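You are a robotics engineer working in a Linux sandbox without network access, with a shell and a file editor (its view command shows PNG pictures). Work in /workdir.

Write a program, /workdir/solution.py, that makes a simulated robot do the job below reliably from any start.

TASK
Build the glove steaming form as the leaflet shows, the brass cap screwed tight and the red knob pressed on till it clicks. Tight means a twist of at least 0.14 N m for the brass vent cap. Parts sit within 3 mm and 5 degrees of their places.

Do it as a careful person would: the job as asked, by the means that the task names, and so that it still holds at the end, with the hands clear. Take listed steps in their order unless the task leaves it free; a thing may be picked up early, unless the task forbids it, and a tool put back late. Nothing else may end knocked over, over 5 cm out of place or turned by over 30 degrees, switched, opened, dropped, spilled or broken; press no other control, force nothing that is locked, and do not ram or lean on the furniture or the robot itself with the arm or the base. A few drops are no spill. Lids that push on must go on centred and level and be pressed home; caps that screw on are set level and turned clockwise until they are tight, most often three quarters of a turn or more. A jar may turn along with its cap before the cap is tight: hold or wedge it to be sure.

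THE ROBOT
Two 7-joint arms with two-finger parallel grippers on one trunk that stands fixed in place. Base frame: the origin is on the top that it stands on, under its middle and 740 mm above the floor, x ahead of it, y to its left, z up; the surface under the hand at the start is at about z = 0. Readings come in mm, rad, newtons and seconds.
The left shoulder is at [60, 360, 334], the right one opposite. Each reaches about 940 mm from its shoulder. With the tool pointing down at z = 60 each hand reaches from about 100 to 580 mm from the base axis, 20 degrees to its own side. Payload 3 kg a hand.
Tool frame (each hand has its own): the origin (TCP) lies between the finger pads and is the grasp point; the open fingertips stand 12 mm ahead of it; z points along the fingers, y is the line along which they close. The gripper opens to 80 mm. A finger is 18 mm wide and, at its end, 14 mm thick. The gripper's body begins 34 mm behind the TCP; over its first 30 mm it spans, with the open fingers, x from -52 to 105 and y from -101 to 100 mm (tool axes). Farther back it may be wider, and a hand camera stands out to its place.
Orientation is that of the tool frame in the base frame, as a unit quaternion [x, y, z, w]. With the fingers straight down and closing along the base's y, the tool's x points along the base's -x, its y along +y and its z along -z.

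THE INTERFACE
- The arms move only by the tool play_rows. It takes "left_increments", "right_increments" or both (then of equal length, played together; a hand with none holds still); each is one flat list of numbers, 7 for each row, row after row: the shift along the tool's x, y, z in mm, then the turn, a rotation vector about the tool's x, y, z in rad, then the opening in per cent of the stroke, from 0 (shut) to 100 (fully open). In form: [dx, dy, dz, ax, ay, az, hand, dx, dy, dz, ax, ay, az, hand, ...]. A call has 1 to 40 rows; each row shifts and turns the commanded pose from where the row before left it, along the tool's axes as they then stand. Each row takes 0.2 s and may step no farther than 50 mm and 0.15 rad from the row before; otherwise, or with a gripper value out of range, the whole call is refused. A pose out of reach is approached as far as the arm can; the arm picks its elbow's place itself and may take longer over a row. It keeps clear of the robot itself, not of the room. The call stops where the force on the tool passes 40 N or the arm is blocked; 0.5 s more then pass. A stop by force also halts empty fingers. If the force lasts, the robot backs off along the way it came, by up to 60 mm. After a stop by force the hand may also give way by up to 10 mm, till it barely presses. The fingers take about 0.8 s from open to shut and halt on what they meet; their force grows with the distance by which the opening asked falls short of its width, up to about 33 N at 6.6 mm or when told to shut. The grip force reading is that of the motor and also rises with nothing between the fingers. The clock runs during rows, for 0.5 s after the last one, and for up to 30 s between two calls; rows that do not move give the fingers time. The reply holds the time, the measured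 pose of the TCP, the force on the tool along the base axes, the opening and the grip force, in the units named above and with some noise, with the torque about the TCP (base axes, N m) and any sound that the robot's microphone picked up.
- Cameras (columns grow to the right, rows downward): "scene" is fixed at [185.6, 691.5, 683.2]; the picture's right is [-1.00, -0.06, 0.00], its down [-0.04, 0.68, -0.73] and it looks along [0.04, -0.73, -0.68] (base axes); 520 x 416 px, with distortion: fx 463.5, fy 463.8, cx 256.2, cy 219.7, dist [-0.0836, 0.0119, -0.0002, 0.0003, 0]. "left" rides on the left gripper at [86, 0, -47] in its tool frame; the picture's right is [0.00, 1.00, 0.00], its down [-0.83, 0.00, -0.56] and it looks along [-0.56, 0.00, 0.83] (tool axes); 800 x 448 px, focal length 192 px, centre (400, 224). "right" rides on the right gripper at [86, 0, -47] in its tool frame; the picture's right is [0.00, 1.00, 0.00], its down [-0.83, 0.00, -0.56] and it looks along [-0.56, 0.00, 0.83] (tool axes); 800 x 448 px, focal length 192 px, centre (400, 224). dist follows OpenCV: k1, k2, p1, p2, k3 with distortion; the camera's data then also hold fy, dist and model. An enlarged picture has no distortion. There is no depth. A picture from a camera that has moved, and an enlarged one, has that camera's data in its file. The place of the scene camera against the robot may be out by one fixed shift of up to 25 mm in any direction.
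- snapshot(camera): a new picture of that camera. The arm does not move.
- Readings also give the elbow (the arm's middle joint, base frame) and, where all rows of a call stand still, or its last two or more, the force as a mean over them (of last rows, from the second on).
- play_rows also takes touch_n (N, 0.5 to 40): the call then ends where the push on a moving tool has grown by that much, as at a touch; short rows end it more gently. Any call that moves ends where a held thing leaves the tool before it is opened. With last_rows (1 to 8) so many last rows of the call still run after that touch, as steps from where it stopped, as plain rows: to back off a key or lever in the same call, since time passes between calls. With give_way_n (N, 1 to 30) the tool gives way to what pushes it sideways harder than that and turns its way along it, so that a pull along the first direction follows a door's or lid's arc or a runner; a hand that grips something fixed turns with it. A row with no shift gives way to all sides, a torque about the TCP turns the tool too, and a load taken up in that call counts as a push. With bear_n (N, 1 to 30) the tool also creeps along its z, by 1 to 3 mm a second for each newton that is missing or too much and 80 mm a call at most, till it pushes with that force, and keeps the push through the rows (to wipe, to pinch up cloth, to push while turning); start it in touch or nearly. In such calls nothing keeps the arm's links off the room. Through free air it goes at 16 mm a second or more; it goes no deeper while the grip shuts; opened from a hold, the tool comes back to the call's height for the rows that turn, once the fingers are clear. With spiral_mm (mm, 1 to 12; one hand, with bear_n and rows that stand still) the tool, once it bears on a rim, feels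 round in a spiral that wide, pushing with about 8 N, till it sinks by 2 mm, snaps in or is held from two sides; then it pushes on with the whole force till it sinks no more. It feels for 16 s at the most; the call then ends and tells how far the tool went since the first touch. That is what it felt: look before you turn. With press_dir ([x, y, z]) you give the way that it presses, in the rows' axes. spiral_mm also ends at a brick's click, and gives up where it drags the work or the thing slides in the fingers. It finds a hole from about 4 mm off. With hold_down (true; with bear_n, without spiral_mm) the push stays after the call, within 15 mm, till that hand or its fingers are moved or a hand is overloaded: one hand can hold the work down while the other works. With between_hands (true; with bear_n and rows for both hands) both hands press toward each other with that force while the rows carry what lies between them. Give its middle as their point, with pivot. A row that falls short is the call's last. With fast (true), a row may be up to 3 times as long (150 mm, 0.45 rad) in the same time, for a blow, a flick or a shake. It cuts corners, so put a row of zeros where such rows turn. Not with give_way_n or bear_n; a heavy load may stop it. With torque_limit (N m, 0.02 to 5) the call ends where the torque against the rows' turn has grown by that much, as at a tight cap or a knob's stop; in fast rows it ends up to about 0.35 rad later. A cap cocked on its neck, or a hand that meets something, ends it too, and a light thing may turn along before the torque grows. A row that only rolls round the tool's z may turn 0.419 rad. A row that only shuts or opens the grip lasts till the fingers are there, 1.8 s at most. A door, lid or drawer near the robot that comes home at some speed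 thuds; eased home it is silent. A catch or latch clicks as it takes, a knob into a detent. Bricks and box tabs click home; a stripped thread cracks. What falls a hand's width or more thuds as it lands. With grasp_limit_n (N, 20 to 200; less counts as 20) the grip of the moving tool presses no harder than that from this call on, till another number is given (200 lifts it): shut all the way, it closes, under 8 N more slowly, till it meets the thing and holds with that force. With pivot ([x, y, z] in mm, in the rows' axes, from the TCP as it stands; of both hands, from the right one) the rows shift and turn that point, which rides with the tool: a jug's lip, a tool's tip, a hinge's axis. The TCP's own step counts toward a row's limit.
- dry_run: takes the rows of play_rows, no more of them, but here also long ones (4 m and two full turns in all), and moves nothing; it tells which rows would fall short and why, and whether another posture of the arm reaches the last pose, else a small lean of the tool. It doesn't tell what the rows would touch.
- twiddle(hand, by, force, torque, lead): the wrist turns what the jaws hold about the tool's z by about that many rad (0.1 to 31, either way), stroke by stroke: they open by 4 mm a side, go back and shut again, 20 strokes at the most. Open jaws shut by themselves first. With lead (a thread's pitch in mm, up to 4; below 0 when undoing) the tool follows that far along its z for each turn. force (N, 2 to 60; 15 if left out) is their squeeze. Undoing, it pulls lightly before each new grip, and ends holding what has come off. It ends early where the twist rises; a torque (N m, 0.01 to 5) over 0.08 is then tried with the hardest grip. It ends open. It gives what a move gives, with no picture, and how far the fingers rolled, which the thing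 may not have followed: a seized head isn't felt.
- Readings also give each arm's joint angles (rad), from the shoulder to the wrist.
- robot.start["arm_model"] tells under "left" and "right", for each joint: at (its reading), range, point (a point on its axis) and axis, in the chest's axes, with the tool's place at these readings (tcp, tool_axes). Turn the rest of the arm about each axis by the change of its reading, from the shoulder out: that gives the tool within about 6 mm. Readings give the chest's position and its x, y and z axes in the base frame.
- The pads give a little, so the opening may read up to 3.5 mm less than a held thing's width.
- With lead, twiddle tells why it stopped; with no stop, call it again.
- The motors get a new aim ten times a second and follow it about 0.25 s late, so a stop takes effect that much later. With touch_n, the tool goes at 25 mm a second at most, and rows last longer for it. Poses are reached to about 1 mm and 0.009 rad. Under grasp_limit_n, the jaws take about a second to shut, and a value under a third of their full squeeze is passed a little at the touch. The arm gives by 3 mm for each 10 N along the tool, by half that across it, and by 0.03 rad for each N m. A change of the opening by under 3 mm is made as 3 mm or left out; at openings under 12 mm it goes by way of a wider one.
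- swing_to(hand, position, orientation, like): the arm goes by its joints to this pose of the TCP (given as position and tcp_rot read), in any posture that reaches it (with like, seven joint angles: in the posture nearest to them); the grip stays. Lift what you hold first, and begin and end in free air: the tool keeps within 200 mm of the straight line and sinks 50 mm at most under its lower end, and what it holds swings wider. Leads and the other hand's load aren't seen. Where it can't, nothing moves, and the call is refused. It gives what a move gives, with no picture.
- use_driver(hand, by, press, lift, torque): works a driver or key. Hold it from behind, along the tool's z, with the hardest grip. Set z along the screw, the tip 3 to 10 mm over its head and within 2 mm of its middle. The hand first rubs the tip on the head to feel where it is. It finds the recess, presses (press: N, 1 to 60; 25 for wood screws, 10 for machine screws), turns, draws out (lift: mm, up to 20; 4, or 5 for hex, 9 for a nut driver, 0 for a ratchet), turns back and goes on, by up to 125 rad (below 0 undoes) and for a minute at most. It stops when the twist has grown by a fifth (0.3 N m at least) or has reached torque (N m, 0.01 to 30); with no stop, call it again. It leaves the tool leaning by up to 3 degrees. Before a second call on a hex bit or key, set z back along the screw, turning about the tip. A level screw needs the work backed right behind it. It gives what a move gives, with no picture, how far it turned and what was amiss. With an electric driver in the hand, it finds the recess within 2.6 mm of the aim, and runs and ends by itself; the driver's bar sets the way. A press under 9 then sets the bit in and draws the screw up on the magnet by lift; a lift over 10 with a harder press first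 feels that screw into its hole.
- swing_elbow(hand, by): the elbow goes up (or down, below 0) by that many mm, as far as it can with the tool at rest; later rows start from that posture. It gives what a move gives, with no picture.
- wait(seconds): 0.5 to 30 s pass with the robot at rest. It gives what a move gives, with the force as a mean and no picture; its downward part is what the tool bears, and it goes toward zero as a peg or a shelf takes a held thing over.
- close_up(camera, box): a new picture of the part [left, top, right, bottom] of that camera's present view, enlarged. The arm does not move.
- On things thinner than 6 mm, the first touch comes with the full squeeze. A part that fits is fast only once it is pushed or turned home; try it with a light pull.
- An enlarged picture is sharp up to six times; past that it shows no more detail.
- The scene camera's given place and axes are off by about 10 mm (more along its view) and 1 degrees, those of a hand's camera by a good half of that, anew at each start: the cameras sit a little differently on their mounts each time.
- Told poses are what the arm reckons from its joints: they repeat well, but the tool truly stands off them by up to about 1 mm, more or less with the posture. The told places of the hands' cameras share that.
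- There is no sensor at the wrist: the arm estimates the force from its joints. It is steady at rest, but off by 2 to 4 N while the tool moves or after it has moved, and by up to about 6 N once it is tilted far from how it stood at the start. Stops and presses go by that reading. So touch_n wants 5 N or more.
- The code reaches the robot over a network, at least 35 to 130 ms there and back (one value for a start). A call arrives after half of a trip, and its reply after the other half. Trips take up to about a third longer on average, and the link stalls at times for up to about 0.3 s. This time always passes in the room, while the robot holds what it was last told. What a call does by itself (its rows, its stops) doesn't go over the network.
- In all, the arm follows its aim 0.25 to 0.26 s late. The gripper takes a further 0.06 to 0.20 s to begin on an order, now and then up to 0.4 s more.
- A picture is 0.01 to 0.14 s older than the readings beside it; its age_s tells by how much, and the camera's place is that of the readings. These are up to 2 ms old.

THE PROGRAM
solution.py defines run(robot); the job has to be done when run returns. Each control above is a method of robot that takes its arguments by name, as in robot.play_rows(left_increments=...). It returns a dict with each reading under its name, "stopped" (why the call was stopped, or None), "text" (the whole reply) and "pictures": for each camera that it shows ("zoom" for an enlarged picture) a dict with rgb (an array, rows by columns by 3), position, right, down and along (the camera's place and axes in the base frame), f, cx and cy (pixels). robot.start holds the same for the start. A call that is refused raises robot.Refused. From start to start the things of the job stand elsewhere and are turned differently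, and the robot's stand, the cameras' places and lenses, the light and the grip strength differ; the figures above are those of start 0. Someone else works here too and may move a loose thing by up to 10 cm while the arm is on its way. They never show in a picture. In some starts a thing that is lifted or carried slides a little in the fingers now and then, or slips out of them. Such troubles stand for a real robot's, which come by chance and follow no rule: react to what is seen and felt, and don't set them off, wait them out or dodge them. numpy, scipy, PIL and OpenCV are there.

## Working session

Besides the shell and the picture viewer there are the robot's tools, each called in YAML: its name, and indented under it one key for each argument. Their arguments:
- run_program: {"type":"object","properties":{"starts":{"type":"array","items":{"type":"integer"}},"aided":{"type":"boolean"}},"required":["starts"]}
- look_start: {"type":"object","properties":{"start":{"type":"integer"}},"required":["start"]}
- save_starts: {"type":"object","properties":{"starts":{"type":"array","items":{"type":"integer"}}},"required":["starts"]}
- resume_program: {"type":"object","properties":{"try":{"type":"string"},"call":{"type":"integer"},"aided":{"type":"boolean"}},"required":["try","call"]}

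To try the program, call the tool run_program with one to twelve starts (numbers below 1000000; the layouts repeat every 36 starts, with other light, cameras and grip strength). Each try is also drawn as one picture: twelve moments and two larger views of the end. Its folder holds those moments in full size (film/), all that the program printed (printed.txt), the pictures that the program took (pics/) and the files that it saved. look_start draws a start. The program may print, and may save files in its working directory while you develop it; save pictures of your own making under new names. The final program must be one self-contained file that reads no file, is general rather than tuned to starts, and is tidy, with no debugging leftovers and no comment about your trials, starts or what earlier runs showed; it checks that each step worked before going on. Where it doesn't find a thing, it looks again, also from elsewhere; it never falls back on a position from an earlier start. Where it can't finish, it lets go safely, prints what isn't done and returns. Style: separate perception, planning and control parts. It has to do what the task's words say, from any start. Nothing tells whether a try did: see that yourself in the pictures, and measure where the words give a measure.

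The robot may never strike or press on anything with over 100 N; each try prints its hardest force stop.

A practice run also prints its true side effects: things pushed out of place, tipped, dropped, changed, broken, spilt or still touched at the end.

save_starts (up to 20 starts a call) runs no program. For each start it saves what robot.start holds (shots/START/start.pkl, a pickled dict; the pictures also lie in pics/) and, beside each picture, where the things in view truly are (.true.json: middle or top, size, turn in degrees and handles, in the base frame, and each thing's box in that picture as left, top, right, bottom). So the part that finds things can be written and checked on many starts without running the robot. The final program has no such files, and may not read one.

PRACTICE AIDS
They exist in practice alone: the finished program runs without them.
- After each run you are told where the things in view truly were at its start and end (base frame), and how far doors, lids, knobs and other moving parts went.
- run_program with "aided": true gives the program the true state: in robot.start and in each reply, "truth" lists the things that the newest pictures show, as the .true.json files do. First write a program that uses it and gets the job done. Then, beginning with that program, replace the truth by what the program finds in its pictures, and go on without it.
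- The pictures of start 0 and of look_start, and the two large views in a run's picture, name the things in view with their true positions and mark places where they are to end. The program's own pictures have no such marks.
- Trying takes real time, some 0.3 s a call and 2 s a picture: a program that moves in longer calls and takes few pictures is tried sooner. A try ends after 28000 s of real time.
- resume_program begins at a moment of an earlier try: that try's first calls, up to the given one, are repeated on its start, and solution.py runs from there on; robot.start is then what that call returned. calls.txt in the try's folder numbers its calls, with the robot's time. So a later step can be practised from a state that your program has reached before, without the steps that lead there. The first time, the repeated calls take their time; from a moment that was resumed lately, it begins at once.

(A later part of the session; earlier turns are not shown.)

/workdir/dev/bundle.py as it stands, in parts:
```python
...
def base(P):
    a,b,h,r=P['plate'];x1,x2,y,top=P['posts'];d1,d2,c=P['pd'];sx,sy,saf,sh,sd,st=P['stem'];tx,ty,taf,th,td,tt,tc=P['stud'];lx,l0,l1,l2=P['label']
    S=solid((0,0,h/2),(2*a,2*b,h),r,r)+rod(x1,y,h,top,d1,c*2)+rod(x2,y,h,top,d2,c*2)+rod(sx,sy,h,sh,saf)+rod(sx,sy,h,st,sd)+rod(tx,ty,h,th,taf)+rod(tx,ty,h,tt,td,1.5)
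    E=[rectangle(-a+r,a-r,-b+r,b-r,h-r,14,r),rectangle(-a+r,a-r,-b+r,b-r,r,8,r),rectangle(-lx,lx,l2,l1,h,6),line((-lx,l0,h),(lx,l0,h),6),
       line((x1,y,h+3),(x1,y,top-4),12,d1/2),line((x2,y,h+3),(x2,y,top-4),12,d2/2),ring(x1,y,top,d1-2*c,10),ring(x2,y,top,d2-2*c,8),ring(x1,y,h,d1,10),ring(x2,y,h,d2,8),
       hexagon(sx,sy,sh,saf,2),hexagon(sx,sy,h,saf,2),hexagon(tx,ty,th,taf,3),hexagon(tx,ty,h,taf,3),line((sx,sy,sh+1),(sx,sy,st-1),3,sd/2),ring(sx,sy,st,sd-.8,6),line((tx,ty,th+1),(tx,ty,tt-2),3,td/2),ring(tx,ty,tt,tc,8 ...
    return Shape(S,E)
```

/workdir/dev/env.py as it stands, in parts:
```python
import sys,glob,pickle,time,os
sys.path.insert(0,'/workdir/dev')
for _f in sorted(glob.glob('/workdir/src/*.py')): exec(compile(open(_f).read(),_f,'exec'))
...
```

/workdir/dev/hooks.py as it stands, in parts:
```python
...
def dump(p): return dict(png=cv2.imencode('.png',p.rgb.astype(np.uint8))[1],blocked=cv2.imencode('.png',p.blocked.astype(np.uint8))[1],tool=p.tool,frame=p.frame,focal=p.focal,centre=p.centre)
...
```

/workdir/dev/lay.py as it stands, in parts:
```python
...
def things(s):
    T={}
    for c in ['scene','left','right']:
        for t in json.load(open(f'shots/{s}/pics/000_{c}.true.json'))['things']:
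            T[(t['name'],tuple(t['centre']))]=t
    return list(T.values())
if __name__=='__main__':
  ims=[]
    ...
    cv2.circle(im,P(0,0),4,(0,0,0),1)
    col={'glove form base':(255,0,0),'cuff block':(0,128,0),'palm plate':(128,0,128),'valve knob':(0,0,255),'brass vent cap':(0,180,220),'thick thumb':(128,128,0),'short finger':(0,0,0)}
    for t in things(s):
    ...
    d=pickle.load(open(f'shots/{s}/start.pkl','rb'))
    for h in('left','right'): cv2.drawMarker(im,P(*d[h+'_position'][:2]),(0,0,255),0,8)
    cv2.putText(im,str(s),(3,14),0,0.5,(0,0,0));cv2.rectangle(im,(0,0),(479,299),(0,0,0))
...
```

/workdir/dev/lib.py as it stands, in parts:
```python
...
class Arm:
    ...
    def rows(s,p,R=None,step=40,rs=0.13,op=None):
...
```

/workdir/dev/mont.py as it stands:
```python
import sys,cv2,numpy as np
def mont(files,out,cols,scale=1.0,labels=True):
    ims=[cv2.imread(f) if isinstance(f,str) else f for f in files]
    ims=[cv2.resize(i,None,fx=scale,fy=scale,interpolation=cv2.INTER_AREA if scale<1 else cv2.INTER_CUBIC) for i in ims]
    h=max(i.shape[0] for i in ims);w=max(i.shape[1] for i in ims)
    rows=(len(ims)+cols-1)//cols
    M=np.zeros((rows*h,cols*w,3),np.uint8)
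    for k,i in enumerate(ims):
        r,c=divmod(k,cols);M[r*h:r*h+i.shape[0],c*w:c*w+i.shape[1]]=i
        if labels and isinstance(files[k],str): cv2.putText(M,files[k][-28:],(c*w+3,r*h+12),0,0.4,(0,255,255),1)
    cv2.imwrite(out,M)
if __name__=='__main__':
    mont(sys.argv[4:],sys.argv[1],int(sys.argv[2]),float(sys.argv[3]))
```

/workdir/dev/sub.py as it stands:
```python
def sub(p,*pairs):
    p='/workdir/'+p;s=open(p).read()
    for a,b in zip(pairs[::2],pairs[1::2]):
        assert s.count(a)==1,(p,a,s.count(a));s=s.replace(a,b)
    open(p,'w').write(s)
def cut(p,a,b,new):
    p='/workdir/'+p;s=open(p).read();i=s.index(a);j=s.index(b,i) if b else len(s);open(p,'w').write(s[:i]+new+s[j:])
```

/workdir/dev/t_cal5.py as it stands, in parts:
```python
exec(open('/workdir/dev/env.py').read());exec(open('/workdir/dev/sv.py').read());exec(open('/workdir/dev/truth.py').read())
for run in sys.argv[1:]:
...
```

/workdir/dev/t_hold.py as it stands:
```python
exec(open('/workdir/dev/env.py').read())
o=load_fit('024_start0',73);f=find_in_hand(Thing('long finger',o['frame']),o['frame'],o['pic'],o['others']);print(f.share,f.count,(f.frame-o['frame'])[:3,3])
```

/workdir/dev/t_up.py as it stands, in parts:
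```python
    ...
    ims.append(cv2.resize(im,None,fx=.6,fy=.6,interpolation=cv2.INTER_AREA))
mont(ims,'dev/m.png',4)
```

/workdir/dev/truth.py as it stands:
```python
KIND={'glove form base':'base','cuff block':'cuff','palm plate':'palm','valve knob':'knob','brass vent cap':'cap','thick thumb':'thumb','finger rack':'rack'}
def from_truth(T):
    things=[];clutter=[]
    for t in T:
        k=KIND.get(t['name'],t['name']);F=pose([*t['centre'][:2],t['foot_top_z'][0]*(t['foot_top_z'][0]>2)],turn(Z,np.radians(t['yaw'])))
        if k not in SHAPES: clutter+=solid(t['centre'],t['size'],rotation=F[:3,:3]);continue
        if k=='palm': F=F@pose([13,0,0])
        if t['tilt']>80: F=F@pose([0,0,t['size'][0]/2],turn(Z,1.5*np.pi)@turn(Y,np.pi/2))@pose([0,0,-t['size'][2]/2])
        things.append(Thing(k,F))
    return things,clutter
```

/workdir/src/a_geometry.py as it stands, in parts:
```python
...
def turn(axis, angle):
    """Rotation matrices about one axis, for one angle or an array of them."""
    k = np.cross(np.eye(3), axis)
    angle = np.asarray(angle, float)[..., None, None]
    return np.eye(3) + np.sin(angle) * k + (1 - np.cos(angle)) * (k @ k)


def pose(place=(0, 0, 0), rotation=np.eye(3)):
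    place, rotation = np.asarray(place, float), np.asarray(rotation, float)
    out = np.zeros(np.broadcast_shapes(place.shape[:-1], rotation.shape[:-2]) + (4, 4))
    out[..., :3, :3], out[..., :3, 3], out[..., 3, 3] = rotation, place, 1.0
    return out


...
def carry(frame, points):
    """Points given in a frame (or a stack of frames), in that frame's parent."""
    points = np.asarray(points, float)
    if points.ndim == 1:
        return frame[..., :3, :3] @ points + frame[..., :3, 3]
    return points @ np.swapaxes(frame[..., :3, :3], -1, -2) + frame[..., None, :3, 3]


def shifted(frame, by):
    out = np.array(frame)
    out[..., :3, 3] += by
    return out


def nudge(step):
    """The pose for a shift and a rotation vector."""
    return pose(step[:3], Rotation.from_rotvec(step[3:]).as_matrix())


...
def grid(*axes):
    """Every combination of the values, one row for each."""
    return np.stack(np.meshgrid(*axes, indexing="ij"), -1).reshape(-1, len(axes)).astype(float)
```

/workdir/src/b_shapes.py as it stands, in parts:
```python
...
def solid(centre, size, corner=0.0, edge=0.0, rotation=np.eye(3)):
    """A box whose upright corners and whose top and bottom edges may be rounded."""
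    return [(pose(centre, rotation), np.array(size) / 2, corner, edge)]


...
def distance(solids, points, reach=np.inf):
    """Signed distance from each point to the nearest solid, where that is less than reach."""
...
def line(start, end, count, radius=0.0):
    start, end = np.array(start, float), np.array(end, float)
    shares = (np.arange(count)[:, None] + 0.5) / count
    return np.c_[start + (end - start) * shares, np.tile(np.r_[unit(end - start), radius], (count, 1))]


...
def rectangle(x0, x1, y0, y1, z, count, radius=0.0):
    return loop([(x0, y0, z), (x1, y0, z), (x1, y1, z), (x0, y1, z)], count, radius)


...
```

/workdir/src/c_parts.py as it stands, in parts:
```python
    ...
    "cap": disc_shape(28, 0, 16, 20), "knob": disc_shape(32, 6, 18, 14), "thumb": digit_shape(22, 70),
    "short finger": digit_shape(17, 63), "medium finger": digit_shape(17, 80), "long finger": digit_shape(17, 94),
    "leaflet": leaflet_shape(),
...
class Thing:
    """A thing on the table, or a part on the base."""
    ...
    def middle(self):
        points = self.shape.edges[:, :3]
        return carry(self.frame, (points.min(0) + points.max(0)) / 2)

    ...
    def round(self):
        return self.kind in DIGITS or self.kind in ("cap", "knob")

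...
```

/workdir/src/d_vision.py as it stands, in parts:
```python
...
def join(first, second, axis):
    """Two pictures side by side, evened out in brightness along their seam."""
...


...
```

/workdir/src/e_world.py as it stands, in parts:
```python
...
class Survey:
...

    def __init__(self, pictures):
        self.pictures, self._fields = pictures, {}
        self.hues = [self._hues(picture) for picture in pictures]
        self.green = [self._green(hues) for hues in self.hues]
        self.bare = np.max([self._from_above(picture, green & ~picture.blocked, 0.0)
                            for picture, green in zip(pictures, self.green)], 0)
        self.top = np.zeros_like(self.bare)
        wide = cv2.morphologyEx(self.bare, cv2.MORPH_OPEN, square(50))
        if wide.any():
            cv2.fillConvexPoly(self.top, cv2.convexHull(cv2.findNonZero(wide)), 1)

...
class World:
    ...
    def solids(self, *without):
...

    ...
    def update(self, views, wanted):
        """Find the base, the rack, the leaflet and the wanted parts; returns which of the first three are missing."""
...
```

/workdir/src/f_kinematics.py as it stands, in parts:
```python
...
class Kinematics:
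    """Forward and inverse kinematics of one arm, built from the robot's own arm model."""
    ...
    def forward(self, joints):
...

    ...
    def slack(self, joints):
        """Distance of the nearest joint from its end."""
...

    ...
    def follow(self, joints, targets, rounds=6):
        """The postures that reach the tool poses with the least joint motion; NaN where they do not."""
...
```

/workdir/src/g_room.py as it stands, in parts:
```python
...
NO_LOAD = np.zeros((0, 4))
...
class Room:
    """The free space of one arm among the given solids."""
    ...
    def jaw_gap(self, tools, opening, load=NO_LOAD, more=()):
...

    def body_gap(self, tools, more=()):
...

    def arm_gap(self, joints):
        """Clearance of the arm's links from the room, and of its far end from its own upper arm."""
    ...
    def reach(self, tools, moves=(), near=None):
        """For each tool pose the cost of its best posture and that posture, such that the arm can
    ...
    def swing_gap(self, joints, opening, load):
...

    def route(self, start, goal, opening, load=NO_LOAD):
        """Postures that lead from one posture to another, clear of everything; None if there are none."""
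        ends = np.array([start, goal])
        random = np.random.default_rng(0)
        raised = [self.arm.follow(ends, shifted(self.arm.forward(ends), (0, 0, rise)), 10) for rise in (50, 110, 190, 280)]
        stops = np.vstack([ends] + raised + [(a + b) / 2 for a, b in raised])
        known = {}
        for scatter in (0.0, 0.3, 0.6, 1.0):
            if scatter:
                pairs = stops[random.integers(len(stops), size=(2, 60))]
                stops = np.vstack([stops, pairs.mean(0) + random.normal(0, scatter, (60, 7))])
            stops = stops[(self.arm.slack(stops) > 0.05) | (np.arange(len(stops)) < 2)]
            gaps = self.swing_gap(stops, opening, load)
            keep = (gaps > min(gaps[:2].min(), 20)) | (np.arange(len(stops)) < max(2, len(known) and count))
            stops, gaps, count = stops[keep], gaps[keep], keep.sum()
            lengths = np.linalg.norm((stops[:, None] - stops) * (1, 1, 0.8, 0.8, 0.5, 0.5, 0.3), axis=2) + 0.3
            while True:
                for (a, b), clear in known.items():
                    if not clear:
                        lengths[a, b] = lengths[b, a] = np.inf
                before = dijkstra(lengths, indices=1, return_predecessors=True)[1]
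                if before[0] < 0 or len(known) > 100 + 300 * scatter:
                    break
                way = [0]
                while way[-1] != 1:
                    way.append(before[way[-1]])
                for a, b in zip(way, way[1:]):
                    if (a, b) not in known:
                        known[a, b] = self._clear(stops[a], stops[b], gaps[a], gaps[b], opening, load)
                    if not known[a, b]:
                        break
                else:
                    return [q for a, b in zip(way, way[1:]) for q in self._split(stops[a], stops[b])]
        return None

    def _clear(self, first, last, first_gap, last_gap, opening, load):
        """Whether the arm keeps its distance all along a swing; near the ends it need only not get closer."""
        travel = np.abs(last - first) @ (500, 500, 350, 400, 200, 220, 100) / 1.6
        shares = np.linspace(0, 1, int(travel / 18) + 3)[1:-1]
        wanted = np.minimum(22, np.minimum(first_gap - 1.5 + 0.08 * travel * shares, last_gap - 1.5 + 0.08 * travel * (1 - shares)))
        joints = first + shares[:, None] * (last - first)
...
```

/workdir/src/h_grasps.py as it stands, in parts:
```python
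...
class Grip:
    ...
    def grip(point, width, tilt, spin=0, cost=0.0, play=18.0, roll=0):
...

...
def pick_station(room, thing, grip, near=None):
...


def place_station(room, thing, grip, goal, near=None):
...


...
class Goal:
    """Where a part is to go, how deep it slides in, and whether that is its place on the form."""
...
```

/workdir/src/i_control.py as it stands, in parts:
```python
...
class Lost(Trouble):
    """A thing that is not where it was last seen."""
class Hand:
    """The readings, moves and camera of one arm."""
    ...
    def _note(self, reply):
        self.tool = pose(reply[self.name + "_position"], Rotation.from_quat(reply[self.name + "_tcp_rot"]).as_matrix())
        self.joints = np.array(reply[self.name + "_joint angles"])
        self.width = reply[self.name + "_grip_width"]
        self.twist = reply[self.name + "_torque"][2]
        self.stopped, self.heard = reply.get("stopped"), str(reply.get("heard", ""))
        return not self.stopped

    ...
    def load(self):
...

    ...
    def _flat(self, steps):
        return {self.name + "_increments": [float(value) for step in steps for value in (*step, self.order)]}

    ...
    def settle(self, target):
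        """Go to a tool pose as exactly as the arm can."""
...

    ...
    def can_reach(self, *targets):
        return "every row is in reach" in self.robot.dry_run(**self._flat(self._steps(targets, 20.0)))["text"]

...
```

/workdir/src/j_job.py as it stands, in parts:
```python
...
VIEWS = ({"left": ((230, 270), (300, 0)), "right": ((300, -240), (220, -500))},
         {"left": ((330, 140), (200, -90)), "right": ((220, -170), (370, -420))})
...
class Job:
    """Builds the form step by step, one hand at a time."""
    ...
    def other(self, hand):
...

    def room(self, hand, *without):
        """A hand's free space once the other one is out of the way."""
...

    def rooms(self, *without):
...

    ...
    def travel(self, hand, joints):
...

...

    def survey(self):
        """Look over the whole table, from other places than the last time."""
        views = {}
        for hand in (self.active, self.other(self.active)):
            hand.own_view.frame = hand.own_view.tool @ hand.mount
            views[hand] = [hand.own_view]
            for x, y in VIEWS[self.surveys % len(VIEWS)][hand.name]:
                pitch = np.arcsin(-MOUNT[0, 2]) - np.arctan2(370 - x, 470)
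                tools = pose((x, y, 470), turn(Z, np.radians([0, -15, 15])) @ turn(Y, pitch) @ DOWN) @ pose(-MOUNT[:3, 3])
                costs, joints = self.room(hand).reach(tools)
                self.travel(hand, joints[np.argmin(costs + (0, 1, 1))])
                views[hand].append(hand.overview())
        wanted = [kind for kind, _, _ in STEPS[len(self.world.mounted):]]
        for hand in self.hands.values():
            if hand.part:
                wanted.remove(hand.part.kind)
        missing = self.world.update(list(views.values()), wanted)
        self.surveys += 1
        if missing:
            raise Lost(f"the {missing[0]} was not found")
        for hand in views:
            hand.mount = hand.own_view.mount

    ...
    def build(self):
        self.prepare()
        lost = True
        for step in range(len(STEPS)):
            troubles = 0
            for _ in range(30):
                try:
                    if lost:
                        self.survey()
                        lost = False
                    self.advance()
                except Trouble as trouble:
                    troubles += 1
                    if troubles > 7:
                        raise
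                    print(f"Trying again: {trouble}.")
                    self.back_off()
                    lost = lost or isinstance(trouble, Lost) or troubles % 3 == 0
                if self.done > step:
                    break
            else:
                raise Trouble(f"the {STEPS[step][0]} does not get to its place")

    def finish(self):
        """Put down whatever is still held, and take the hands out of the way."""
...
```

```bash
cd /workdir; cat > dev/sim.py <<'EOF'
# offline kinematic run of Job: python dev/sim.py [-m SEED] [-v] layouts...
exec(open('/workdir/dev/env.py').read());exec(open('/workdir/dev/truth.py').read())
from lay import things
from collections import Counter
import io,contextlib,traceback
def layout(s):
    for f in sorted(glob.glob(f'/workdir/runs/*/survey1.pkl'))[::-1]:
        if int(f.split('/')[-2].split('start')[1])%36==s:
            T=pickle.load(open(f,'rb'))['truth']
            if T and len(from_truth(T)[0])==12: return from_truth(T)
    T,C=from_truth(things(s));have=Counter(t.kind for t in T)
    if not have['rack']:
        F=[t.frame for t in T if t.kind in('medium finger','long finger')];T.append(Thing('rack',pose(np.mean([f[:3,3] for f in F],0)*(1,1,0),F[0][:3,:3])))
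    for k in('cap','knob','short finger'):
        if not have[k]: T.append(Thing(k,pose((500,-60,0))))
    return T,C
class Refused(Exception): pass
class Fake:
    Refused=Refused
    def __init__(s,n):
        s.start=pickle.load(open(f'/workdir/shots/{n}/start.pkl','rb'));s.r={k:v for k,v in s.start.items() if k!='pictures'};s.arm={h:Kinematics(s.start,h) for h in HANDS};s.short=[]
        for h in HANDS: s.set(h,np.array(s.r[h+'_joint angles']))
    def set(s,h,q):
        T=s.arm[h].forward(q);s.r.update({h+'_position':T[:3,3],h+'_tcp_rot':Rotation.from_matrix(T[:3,:3]).as_quat(),h+'_joint angles':q});return dict(s.r)
    def go(s,k):
        h=[h for h in HANDS if h+'_increments' in k][0];rows=np.reshape(k[h+'_increments'],(-1,7));a=s.arm[h];q=np.array(s.r[h+'_joint angles']);T=a.forward(q);ok=True
        for r in rows:
            if np.any(r[:6]):
                T=T@nudge(r[:6]);p=a.follow(q[None],T[None],3)[0]
                if np.isnan(p).any() or a.slack(p)<0: ok=False
                if not np.isnan(p).any(): q=p
        return h,q,ok,rows[-1,6]
    def play_rows(s,**k):
        h,q,ok,w=s.go(k);s.r[h+'_grip_width']=w*.8
        if not ok: s.short.append(sys._getframe(5).f_code.co_name)
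        return s.set(h,q)
    def dry_run(s,**k): return dict(text='every row is in reach' if s.go(k)[2] else 'no')
    def swing_to(s,hand,like,**k): return s.set(hand,np.array(like))
    def wait(s,**k): return dict(s.r)
Hand.calibrate=lambda s:True;Hand.overview=lambda s:None;Hand.twiddle=lambda s,a:False
class Sim(Job):
    move=None
    def survey(s):
        for hand in (s.active,s.other(s.active)):
            for x,y in VIEWS[s.surveys%2][hand.name]: s.view_from(hand,x,y)
        if not s.surveys:
            T,C=s.truth;w=s.world;w.base=[t for t in T if t.kind=='base'][0];w.loose=[t for t in T if t is not w.base]
            w.clutter=FAR_SIDE+[b for f,h,_,_ in C for b in solid((f[0,3]+20,f[1,3],22.5),(2*(np.abs(f[:3,:3])@h)[0]+50,2*(np.abs(f[:3,:3])@h)[1]+8,45),15)]
            w.spots=grid(np.arange(200,480,20),np.arange(-440,341,20),[15])
        s.surveys+=1
    def see(s,hand,thing):
        if s.move and s.move(s,thing): raise Lost('moved')
    def see_form(s,*a): pass
    def see_held(s,*a): pass
    def see_seated(s,*a): return 0
    def lower(s,hand,frame,travel):
        hand.settle(shifted(frame@hand.grip.tool,(0,0,travel+4)));hand.move(frame@hand.grip.tool);return 0
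    def bears_twist(s,h): return True
    def press(s,*a): Job.press(s,*a);return True
    def back_off(s):
        if s.active.part: s.active.width=s.active.grip.width
        Job.back_off(s)
    def plan(s,*a):
        r=Job.plan(s,*a);g=r[1].grip;t=np.degrees(np.arctan2(np.hypot(*g.tool[2,:2])*np.sign(g.tool[2,0]),-g.tool[2,2]))
        if r[1].cost>6 or not r[1].goal.final or VERB: print(f"{r[0].kind[:3]}{'' if r[1].goal.final else '>'}{r[1].hand[0]}{t:.0f}:{r[1].cost:.0f}")
        return r
def mover(seed):
    R=np.random.default_rng(seed);kind=STEPS[R.integers(9)][0];st={}
    def f(job,thing):
        if st or thing.kind!=kind or thing.frame[2,3]>1 and thing.upright: return
        st[0]=1;S=job.world.solids(thing)+POLE+ARM_FEET;old=thing.frame
        for _ in range(200):
            d=R.uniform(40,100)*turn(Z,R.uniform(0,7))@X;m=thing.middle*(1,1,0);F=pose(m+d,turn(Z,R.uniform(-.5,.5)))@pose(-m)@old
            if distance(S,carry(F,thing.shape.edges[:,:3]),50).min()>22 and 60<F[0,3]<560: thing.frame=F;print(f'moved {kind} to {F[:2,3].round()}');return True
    return f
def simulate(n,seed=None,prep=None):
    rob=Fake(n);job=Sim(rob);job.truth=layout(n);job.move=seed is not None and mover(seed*100+n);out=io.StringIO();t=time.time()
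    if prep: prep(job)
    with contextlib.redirect_stdout(out):
        try: job.build();res='ok'
        except Trouble as e: res=f'FAIL {STEPS[job.done][0]}: {e}'
        job.finish()
    L=[l.replace('Trying again: ','!')[:44] for l in out.getvalue().split('\n') if l];L=[l for k,l in enumerate(L) if not k or l!=L[k-1]]
    print(n,res,f'{time.time()-t:.0f}s',' '.join(L)[:260],set(rob.short) or '',flush=True);return job
VERB='-v' in sys.argv
if __name__=='__main__':
    A=[a for a in sys.argv[1:] if a!='-v'];seed=None
    if A[0]=='-m': seed=int(A[1]);A=A[2:]
    for n in map(int,A): simulate(n,seed)
EOF
cat > /tmp/e.py <<'EOF'
import sys;sys.path.insert(0,'/workdir/dev')
from sub import *
sub('src/j_job.py','''                pitch = np.arcsin(-MOUNT[0, 2]) - np.arctan2(370 - x, 470)
                tools = pose((x, y, 470), turn(Z, np.radians([0, -15, 15])) @ turn(Y, pitch) @ DOWN) @ pose(-MOUNT[:3, 3])
                costs, joints = self.room(hand).reach(tools)
                self.travel(hand, joints[np.argmin(costs + (0, 1, 1))])
''','''                self.view_from(hand, x, y)
''','''    def survey(self):''','''    def view_from(self, hand, x, y):
        """Bring a hand's camera high over a place, looking at the table's middle strip."""
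        pitch = np.arcsin(-MOUNT[0, 2]) - np.arctan2(370 - x, 470)
        tools = pose((x, y, 470), turn(Z, np.radians([0, -15, 15])) @ turn(Y, pitch) @ DOWN) @ pose(-MOUNT[:3, 3])
        costs, joints = self.room(hand).reach(tools)
        self.travel(hand, joints[np.argmin(costs + (0, 1, 1))])

    def survey(self):''')
EOF
python /tmp/e.py
cat > dev/simall.sh <<'EOF'
#!/bin/bash
cd /workdir; export OMP_NUM_THREADS=1 OPENBLAS_NUM_THREADS=1
seq 0 35 | xargs -P2 -n1 python dev/sim.py "$@" > /tmp/sim.txt 2>&1; sort -n /tmp/sim.txt -o /tmp/sim.txt
EOF
chmod +x dev/simall.sh; export OMP_NUM_THREADS=1 OPENBLAS_NUM_THREADS=1; (python dev/sim.py 9 & python dev/sim.py 16; wait) 2>&1 | tail -20
```

```text
16 FAIL short finger: there is no clear way for the right arm 44s kno>r-15:9 cufr-30:6 thul110:7 !there is no clear way for the left arm. !there is no clear way for the right arm. 
9 FAIL thumb: no hand can get at the thumb 422s cuf>l0:4 !there is no clear way for the left arm. cuf>l15:5 !there is no clear way for the left arm. cuf>l30:7 thu>r-90:9 !there is no clear way for the right arm. !no hand can get at the thumb. 
```

```bash
cd /workdir; export OMP_NUM_THREADS=1 OPENBLAS_NUM_THREADS=1; cat > /tmp/r.py <<'EOF'
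__name__='x';exec(open('/workdir/dev/sim.py').read())
_r=Room.route;FAILS=[]
def route(s,a,b,o,l=NO_LOAD):
    w=_r(s,a,b,o,l)
    if w is None:
        FAILS.append((s,a,b,o,l));pickle.dump([(n,x[0].arm.side,x[0].solids[len(FIXTURES):],*x[1:]) for x in FAILS],open(f'/tmp/fails{n}.pkl','wb'))
        for q in(a,b):
            T=s.arm.forward(q);sys.stderr.write(f'{n} {T[:3,3].round()} z{T[:3,2]} q{q} jaw {s.jaw_gap(T[None],o,l)} body {s.body_gap(T[None])} arm {s.arm_gap(q[None])}\n')
        if len(FAILS)>3: sys.exit()
    return w
Room.route=route
n=int(sys.argv[1]);simulate(n)
EOF
(timeout 200 python /tmp/r.py 9 2>/tmp/a; cat /tmp/a) & timeout 200 python /tmp/r.py 16 2>/tmp/b; wait; cat /tmp/b
```

```text
9 [200. 700. 420.] z[ 0.  0. -1.] q[-1.19 -0.61  0.01  2.43  0.01  1.32 -0.09] jaw [40.] body [40.] arm [40.]
9 [  58. -164.  104.] z[-0.  0. -1.] q[ 0.52  0.63  1.02  2.25 -0.86  0.72 -1.61] jaw [40.] body [8.19] arm [21.52]
9 [200. 700. 420.] z[ 0.  0. -1.] q[-1.19 -0.61  0.01  2.43  0.01  1.32 -0.09] jaw [40.] body [40.] arm [40.]
9 [  57. -164.  103.] z[ 0.21 -0.15 -0.97] q[ 0.46  0.7   1.12  2.29 -1.34  0.83 -1.23] jaw [40.] body [21.84] arm [15.87]
9 [225. 131. 201.] z[-0.  0. -1.] q[ 0.74  0.11  0.5   2.32 -0.08  0.73  0.17] jaw [40.] body [40.] arm [40.]
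9 [ 270. -338.   75.] z[-0. -0. -1.] q[-0.7   0.2   1.04  2.83  2.44 -0.27 -1.49] jaw [22.16] body [34.55] arm [40.]
16 [251. -24. 196.] z[0.29 0.89 0.34] q[ 0.94  1.04  0.59  1.54 -0.85  2.71 -0.09] jaw [40.] body [22.88] arm [22.39]
16 [  79. -237.   98.] z[-0.38 -0.78 -0.5 ] q[0.92 0.55 0.54 2.17 2.32 0.51 0.17] jaw [28.35] body [12.94] arm [40.]
16 [251. -24. 196.] z[0.29 0.89 0.34] q[ 0.94  1.04  0.59  1.54 -0.85  2.71 -0.09] jaw [40.] body [22.88] arm [22.39]
16 [  79. -237.  107.] z[-0.38 -0.78 -0.5 ] q[0.88 0.54 0.59 2.18 2.32 0.48 0.17] jaw [28.35] body [12.94] arm [40.]
16 [251. -24. 196.] z[0.29 0.89 0.34] q[ 0.94  1.04  0.59  1.54 -0.85  2.71 -0.09] jaw [40.] body [22.88] arm [22.39]
16 [200. 700. 420.] z[ 0.  0. -1.] q[-1.19 -0.61  0.01  2.43  0.01  1.32 -0.09] jaw [40.] body [40.] arm [40.]
16 [251. -24. 196.] z[0.29 0.89 0.34] q[ 0.94  1.04  0.59  1.54 -0.85  2.71 -0.09] jaw [40.] body [22.88] arm [22.39]
16 [200. 700. 420.] z[ 0.  0. -1.] q[-1.19 -0.61  0.01  2.43  0.01  1.32 -0.09] jaw [40.] body [40.] arm [40.]
```

```bash
cd /workdir; export OMP_NUM_THREADS=1 OPENBLAS_NUM_THREADS=1; cat > /tmp/e.py <<'EOF'
import sys;sys.path.insert(0,'/workdir/dev')
from sub import *
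cut('src/g_room.py','    def route(self, start, goal','','''    def route(self, start, goal, opening, load=NO_LOAD):
        """Postures that lead from one posture to another, as clear of everything as can be; None if there are none."""
        for clearance, rounds in ((22.0, 16), (13.0, 30), (7.0, 60)):
            way = Router(self, np.array([start, goal]), opening, load, clearance).way(rounds)
            if way:
                return [stop for first, last in zip(way, way[1:]) for stop in self._split(first, last)]
        return None

    def _split(self, first, last):
        """A swing, halved until each piece keeps near its straight line."""
        shares = np.linspace(0, 1, 9)[:, None]
        places = self.arm.forward(first + shares * (last - first))[:, :3, 3]
        bow = np.linalg.norm(places - places[0] - shares * (places[-1] - places[0]), axis=1).max()
        if bow < 110 and places[:, 2].min() > places[[0, -1], 2].min() - 25:
            return [last]
        return self._split(first, (first + last) / 2) + self._split((first + last) / 2, last)


class Router:
    """Searches for swings between two postures that keep a clearance; near the ends they need only not get closer."""

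    SWAY = np.array([310, 310, 220, 250, 125, 140, 60])     # about how far each joint moves the arm, for each rad

    def __init__(self, room, ends, opening, load, clearance):
        self.arm, self.ends, self.clearance = room.arm, ends, clearance
        self.gaps = lambda joints: room.swing_gap(joints, opening, load)
        self.end_gaps = self.gaps(ends)

    def lengths(self, firsts, lasts):
        return np.linalg.norm((firsts[:, None] - lasts) * self.SWAY, axis=2)

    def free(self, joints):
        eased = self.end_gaps - 1.5 + (self.clearance / 80) ** 2 * np.abs(joints[:, None] - self.ends) @ self.SWAY
        return self.gaps(joints) > np.minimum(eased.min(1), self.clearance)

    def advance(self, firsts, lasts):
        """For each swing, the share of it that is free."""
        counts = (np.abs(lasts - firsts) @ self.SWAY / (0.8 * self.clearance)).astype(int) + 2
        free = self.free(np.vstack([np.linspace(first, last, count + 1)[1:] for first, last, count in zip(firsts, lasts, counts)]))
        return np.array([np.cumprod(part).mean() for part in np.split(free, np.cumsum(counts)[:-1])])

    def way(self, rounds):
        """Straight across or over raised stops if that will do, or else by exploring."""
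        tools = self.arm.forward(self.ends)
        raised = [self.arm.follow(self.ends, shifted(tools, rise * Z), 10) for rise in (50, 110, 190, 280)]
        stops = np.vstack(raised + [(first + last) / 2 for first, last in raised])
        stops = stops[self.arm.slack(stops) > 0.05]
        stops = np.vstack([self.ends, stops[self.free(stops)]])
        way = self.shortest(stops)
        chain = [] if way else self.explore(rounds)
        if chain:
            halves = np.add(chain[:-1], chain[1:]) / 2
            way = self.shortest(np.vstack([stops, chain[1:-1], halves])) or chain
        return way

    def shortest(self, stops):
        """The shortest free way from the first stop to the second; a swing is checked only once a way needs it."""
        lengths, checked = self.lengths(stops, stops) + 90, set()
        for _ in range(80):
            before, way = dijkstra(lengths, indices=1, return_predecessors=True)[1], [0]
            while before[way[-1]] >= 0:
                way.append(before[way[-1]])
            if way[-1] != 1:
                break
            new = np.array([pair for pair in zip(way, way[1:]) if pair not in checked], int).reshape(-1, 2)
            checked.update(map(tuple, new))
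            blocked = new[self.advance(*stops[new.T]) < 1] if len(new) else new
            if not len(blocked):
                return list(stops[way])
            lengths[blocked[:, 0], blocked[:, 1]] = lengths[blocked[:, 1], blocked[:, 0]] = np.inf
        return None

    def explore(self, rounds):
        """Grow a tree of free swings from each end till the two meet; returns the stops along them."""
        random, trees = np.random.default_rng(0), [[[end]] for end in self.ends]
        for _ in range(rounds):
            side = int(len(trees[1]) < len(trees[0]))
            tips = np.array([branch[-1] for branch in trees[side]])
            aims = tips[random.integers(len(tips), size=40)] + random.normal(0, 1, (40, 7)) * random.choice((30, 70, 150), (40, 1)) / self.SWAY
            grown = self.grow(trees[side], np.clip(aims, *(self.arm.limits + (0.08, -0.08)).T))
            grown = [branch for branch, _ in grown if branch][:6]
            met = self.grow(trees[1 - side], np.array([branch[-1] for branch in grown])) if grown else []
            for branch, (other, arrived) in zip(grown, met):
                if arrived:
                    return (branch + other[-2::-1])[::1 - 2 * side]
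        return None

    def grow(self, tree, aims):
        """Extend the nearest branch toward each aim; returns each new branch and whether it arrived."""
        tips = np.array([branch[-1] for branch in tree])
        lengths = self.lengths(aims, tips)
        nearest = lengths.argmin(1)
        shares = self.advance(tips[nearest], aims)
        shares = np.where(shares < 1, 0.7 * shares, 1.0)
        branches = [tree[index] + [tips[index] + share * (aim - tips[index])] if share * length > 15 or share == 1 else None
                    for index, share, aim, length in zip(nearest, shares, aims, lengths.min(1))]
        tree += [branch for branch in branches if branch]
        return list(zip(branches, shares == 1))
''')
EOF
python /tmp/e.py; cat > /tmp/r2.py <<'EOF'
exec(open('/workdir/dev/env.py').read())
_w=Router.way
def way(s,r):
    t=time.time();w=_w(s,r);print(f'  c{s.clearance} {w and len(w)} {time.time()-t:.1f}s',end='');return w
Router.way=way
for f in glob.glob('/tmp/fails*.pkl'):
    for n,side,S,a,b,o,l in pickle.load(open(f,'rb')):
        arm=Kinematics(pickle.load(open(f'shots/{n}/start.pkl','rb')),HANDS[int(side<0)]);R=Room(arm,S);w=R.route(a,b,o,l)
        if w: Q=np.vstack([np.linspace(p,q,40) for p,q in zip([a]+w,w)]);print(' ->',n,len(w),R.swing_gap(Q,o,l).min().round(1),np.abs(np.diff(Q,axis=0)).sum(0).round(1),np.abs(a-b).round(1))
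        else: print(' fail',n)
EOF
python /tmp/r2.py
```

```text
  c22.0 None 1.0s  c13.0 6 1.6s -> 16 6 12.9 [0.4 0.8 1.  0.8 3.2 2.2 2.2] [0.  0.5 0.  0.6 3.2 2.2 0.3]
  c22.0 None 0.9s  c13.0 5 0.7s -> 16 5 12.9 [0.7 0.8 0.9 1.9 3.9 2.2 3.6] [0.1 0.5 0.  0.6 3.2 2.2 0.3]
  c22.0 10 1.0s -> 16 10 22.2 [2.4 2.9 1.2 1.8 5.1 2.1 2.6] [2.1 1.7 0.6 0.9 0.9 1.4 0. ]
  c22.0 10 1.0s -> 16 10 22.2 [2.4 2.9 1.2 1.8 5.1 2.1 2.6] [2.1 1.7 0.6 0.9 0.9 1.4 0. ]
  c22.0 3 0.3s -> 9 4 8.2 [1.7 1.2 1.8 0.5 0.9 1.5 1.9] [1.7 1.2 1.  0.2 0.9 0.6 1.5]
  c22.0 4 0.5s -> 9 4 15.9 [1.7 1.3 1.1 0.7 1.3 0.6 1.4] [1.7 1.3 1.1 0.1 1.3 0.5 1.1]
  c22.0 3 0.1s -> 9 3 22.2 [1.4 0.3 0.5 0.5 2.5 1.2 1.8] [1.4 0.1 0.5 0.5 2.5 1.  1.7]
```

```bash
cd /workdir; python - <<'EOF'
import sys;sys.path.insert(0,'/workdir/dev')
from sub import *
sub('dev/sim.py','''        r=Job.plan(s,*a);''','''        try: r=Job.plan(s,*a)
        except Trouble as e: raise Stuck(e)
        ''','''class Refused(''','''class Stuck(Exception): pass
class Refused(''','except Trouble as e: res','except (Trouble,Stuck) as e: res')
EOF
time timeout 570 dev/simall.sh; sort -n /tmp/sim.txt
```

```text
0 ok 49s cap>r55:10 knor30:7 
1 ok 21s cuf>l60:6 
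2 ok 9s  
3 ok 14s thur-90:9 
4 ok 7s  
5 ok 22s thu>l90:8 thul75:8 
6 ok 7s  
7 ok 18s thu>l130:6 
8 ok 14s cufr0:6 thul90:8 {'mount'}
9 ok 70s cuf>l0:4 thu>r-90:9 {'rise'}
10 ok 61s thu>l90:10 
11 ok 13s thu>r110:6 
12 ok 10s  
13 ok 15s capl-30:7 thu>l-110:6 
14 ok 72s thu>r90:17 
15 FAIL cap: no hand can get at the cap 35s  
16 ok 37s kno>r-15:9 cufr-30:6 thul110:7 
17 FAIL palm: no hand can get at the palm 27s cuf>l45:2 
18 ok 17s thur75:8 
19 ok 46s cufr30:6 thul-52:10 {'mount'}
20 ok 9s cufr-45:8 thur75:6 
21 ok 44s pal>r0:1 cuf>r45:6 
22 ok 23s cufl60:9 
23 ok 14s thu>r90:6 
24 ok 14s thur90:8 
25 ok 16s thu>l-75:6 
26 ok 54s thu>l90:10 
27 ok 10s cufr15:7 
28 ok 51s thu>l110:9 thur-52:15 
29 ok 7s  
30 FAIL thumb: no hand can get at the thumb 13s  
31 FAIL cap: no hand can get at the cap 28s  
32 ok 4s  
33 ok 20s capl-30:8 thu>r90:8 
34 ok 31s thur60:8 thu>l-60:5 
35 FAIL thumb: no hand can get at the thumb 18s  
real	7m48.982s
user	15m20.869s
sys	0m5.419s
```

```bash
cd /workdir; cat > dev/top.py <<'EOF'
__name__='x';exec(open('/workdir/dev/sim.py').read())
def top(T,C,title,k=.55,extra=()):
    im=np.full((int(720*k),int(1100*k),3),255,np.uint8);P=lambda p:np.stack([(480-p[...,1])*k,(680-p[...,0])*k],-1).astype(np.int32)
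    col={'base':(255,0,0),'cuff':(0,128,0),'palm':(128,0,128),'knob':(0,0,255),'cap':(0,160,220),'thumb':(160,160,0),'short finger':(0,0,0)}
    for y in(355,-355): cv2.circle(im,P(np.array([61,y])).tolist(),int(99*k),(170,170,170));cv2.circle(im,P(np.array([61,y])).tolist(),int(78*k),(120,120,120))
    for c,S in [((150,150,150),C+POLE[:3])]+[(col.get(t.kind,(110,110,110)),t.solids) for t in T]:
        for f,h,_,_ in S: cv2.polylines(im,[cv2.convexHull(P(carry(f,grid(*zip(-h,h)))))],True,c)
    for p in extra: cv2.circle(im,P(np.array(p)).tolist(),2,(0,0,255),-1)
    cv2.putText(im,title,(3,16),0,.6,(0,0,0));cv2.rectangle(im,(0,0),im.shape[1::-1],(0,0,0),2);return im
if len(sys.argv)>1: mont([top(*layout(int(n)),n,.45) for n in sys.argv[1:]],'dev/m.png',3)
EOF
python dev/top.py 15 17 30 35 14 28 0 9 13
```

```text
(no output)
```

View /workdir/dev/m.png

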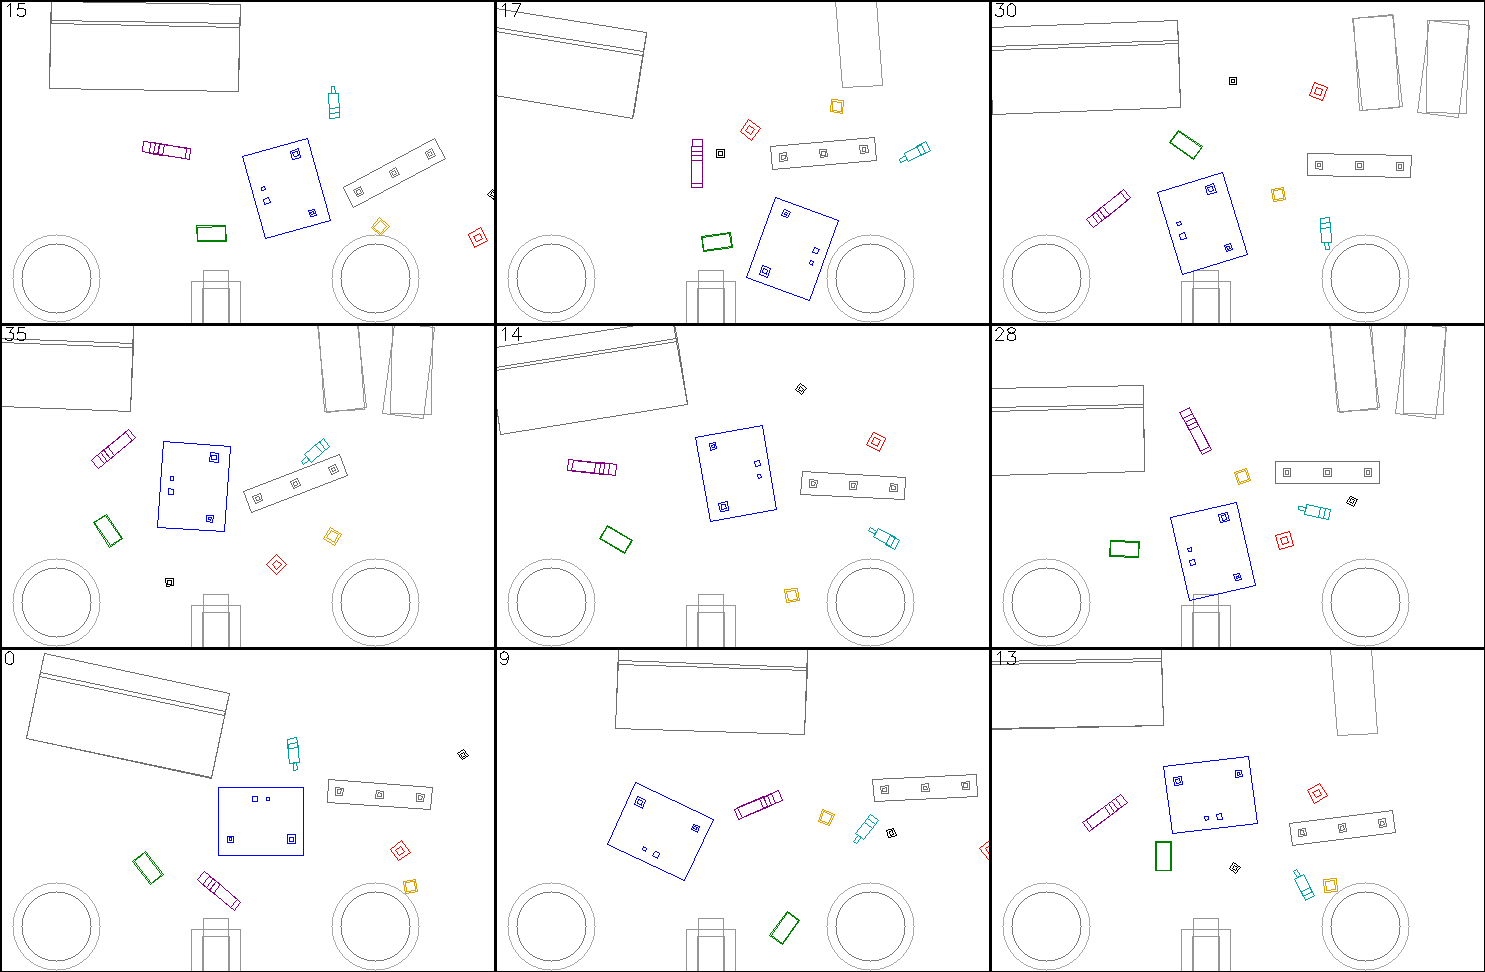

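```bash
cd /workdir; export OMP_NUM_THREADS=1 OPENBLAS_NUM_THREADS=1; cat > dev/why.py <<'EOF'
__name__='x';exec(open('/workdir/dev/sim.py').read())
def state(n,step):
    rob=Fake(n);job=Sim(rob);T,C=job.truth=layout(n);job.view_from=lambda *a:0;job.survey();w=job.world
    for k,seat,_ in STEPS[:step]:
        p=[t for t in w.loose if t.kind==k][0];w.loose.remove(p);p.frame=w.base.frame@pose(seat);w.mounted.append(p)
    job.done=step;k,seat,tr=STEPS[step];return job,[t for t in w.loose if t.kind==k][0],Goal(w.base.frame@pose(seat),tr,True)
tl=lambda g:f'{np.degrees(np.arctan2(np.hypot(*g.tool[2,:2])*np.sign(g.tool[2,0]),-g.tool[2,2])):.0f}'
def why(n,step):
    job,p,goal=state(n,step);R=job.rooms(p)
    best=lambda L:' '.join(f'{h[0]}{tl(g)}:{c:.1f}' for c,h,g in sorted(L,key=lambda x:x[0])[:7] if c<99)
    print(n,p.kind,p.middle.round(),'seat',goal.frame[:3,3].round())
    print('  pick',best([(g.cost+pick_station(R[h],p,g).cost,h,g) for h in R for g in GRIPS[p.kind,p.upright]]))
    for up in {True,p.upright}: print('  place',up,best([(g.cost+place_station(R[h],p,g,goal).cost,h,g) for h in R for g in GRIPS[p.kind,up]]))
if len(sys.argv)>1:
    for a in sys.argv[1:]: why(*map(int,a.split(':')))
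EOF
(python dev/why.py 30:4 35:4 14:4 28:4 >/tmp/a & python dev/why.py 17:3 17:4 17:5 17:7 10:4 26:4 19:4; wait; cat /tmp/a)
```

```text
17 palm [317.  31.  43.] seat [ 110. -228.   69.]
  pick r0:0.0 r0:0.1 l0:0.5 l0:0.6 r0:1.0 r15:1.0 r0:1.1
  place True 
17 thumb [ 336. -446.   11.] seat [ 161. -246.   93.]
  pick r-52:2.4 r60:2.7 r-60:2.9 r-52:3.1 r60:3.5 r-60:3.6 r-52:4.1
  place False l-60:2.3 l75:2.5 l-75:2.7 l-60:3.1 l-52:3.2 l75:3.3 r75:3.4
  place True l75:3.4 l-60:3.6 l75:3.8 l-60:4.0 r75:4.3 r75:4.8 l90:5.1
17 short finger [339. -21.  27.] seat [  82. -218.  135.]
  pick l0:0.0 r0:0.2 l0:0.4 r0:0.6 r15:0.9 l15:1.0 l-15:1.1
  place True l-30:1.7 l-45:2.1 l60:2.2 l-60:2.4 l-30:2.4 l-45:2.5 l-52:2.5
17 medium finger [ 339. -250.   42.] seat [ 138. -238.  135.]
  pick l0:0.1 l0:0.5 l15:1.0 l-15:1.2 l30:1.3 l15:1.4 l-30:1.5
  place True l-52:2.3 l-60:2.5 l-52:2.7 r90:2.8 l75:2.8 l90:2.9 l-60:2.9
10 thumb [ 126. -188.   11.] seat [294. -65.  93.]
  pick l90:8.9 l90:9.1 r90:11.4 r90:12.0
  place False l37:1.5 l45:1.7 r37:1.7 r45:1.8 l60:2.0 l-52:2.0 r60:2.1
  place True l0:0.2 l0:0.6 r0:1.0 l-15:1.3 l15:1.3 r0:1.4 l-30:1.6
26 thumb [ 183. -277.   11.] seat [138. -46.  93.]
  pick l90:8.2 l90:11.5 r90:11.8
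  place False l37:2.6 l45:2.8 l-52:3.4 l37:3.5 l45:3.6 l60:3.7 l-60:3.9
  place True l0:0.5 l0:0.9 l-15:1.5 l-15:1.9 r15:1.9 r30:1.9 l-30:2.1
19 thumb [531. -71.  11.] seat [202. 112.  93.]
  pick r-52:2.1 r-60:2.3 l60:2.3 l-52:2.4 r60:2.5 l75:2.6 l-60:2.6
  place False r37:1.8 r45:2.0 r37:2.6 r45:2.8 r45:3.8 r37:4.4 l45:4.9
  place True r0:0.1 r0:0.5 r15:1.1 r15:1.5 r-15:1.6 r30:1.9 r-15:2.0
30 thumb [ 155. -267.   11.] seat [117.  40.  93.]
  pick 
  place False r37:4.6 l37:6.3 r-52:14.0 l-52:15.2
  place True r0:0.9 r0:1.3 r15:1.4 r15:1.7 r30:1.9 r30:3.0 l0:3.4
35 thumb [ 390. -215.   11.] seat [268. 103.  93.]
  pick 
  place False r37:1.7 r45:2.0 r60:2.5 r37:2.5 r45:2.7 r60:3.3 r75:3.7
  place True r0:0.2 r0:0.6 r15:1.1 r15:1.5 r-15:1.5 r30:1.8 r-30:1.8
14 thumb [ 210. -378.   11.] seat [410. -96.  93.]
  pick r90:15.9
  place False r37:1.5 l37:1.5 r45:1.6 l45:1.7 r-52:2.0 r60:2.0 l-52:2.1
  place True l0:0.1 r0:0.2 l0:0.5 r0:0.6 l15:1.1 l-15:1.2 r-15:1.3
28 thumb [ 265. -235.   11.] seat [111.  21.  93.]
  pick l90:7.3 l-110:7.8 l110:7.8 r90:9.9 r110:10.7 r-110:10.8 r90:12.8
  place False r37:4.7 l37:5.7 r-52:14.0 l-52:14.8
  place True r15:1.6 r0:1.6 r15:2.0 r0:2.0 r30:2.0 l15:2.8 l30:3.1
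```

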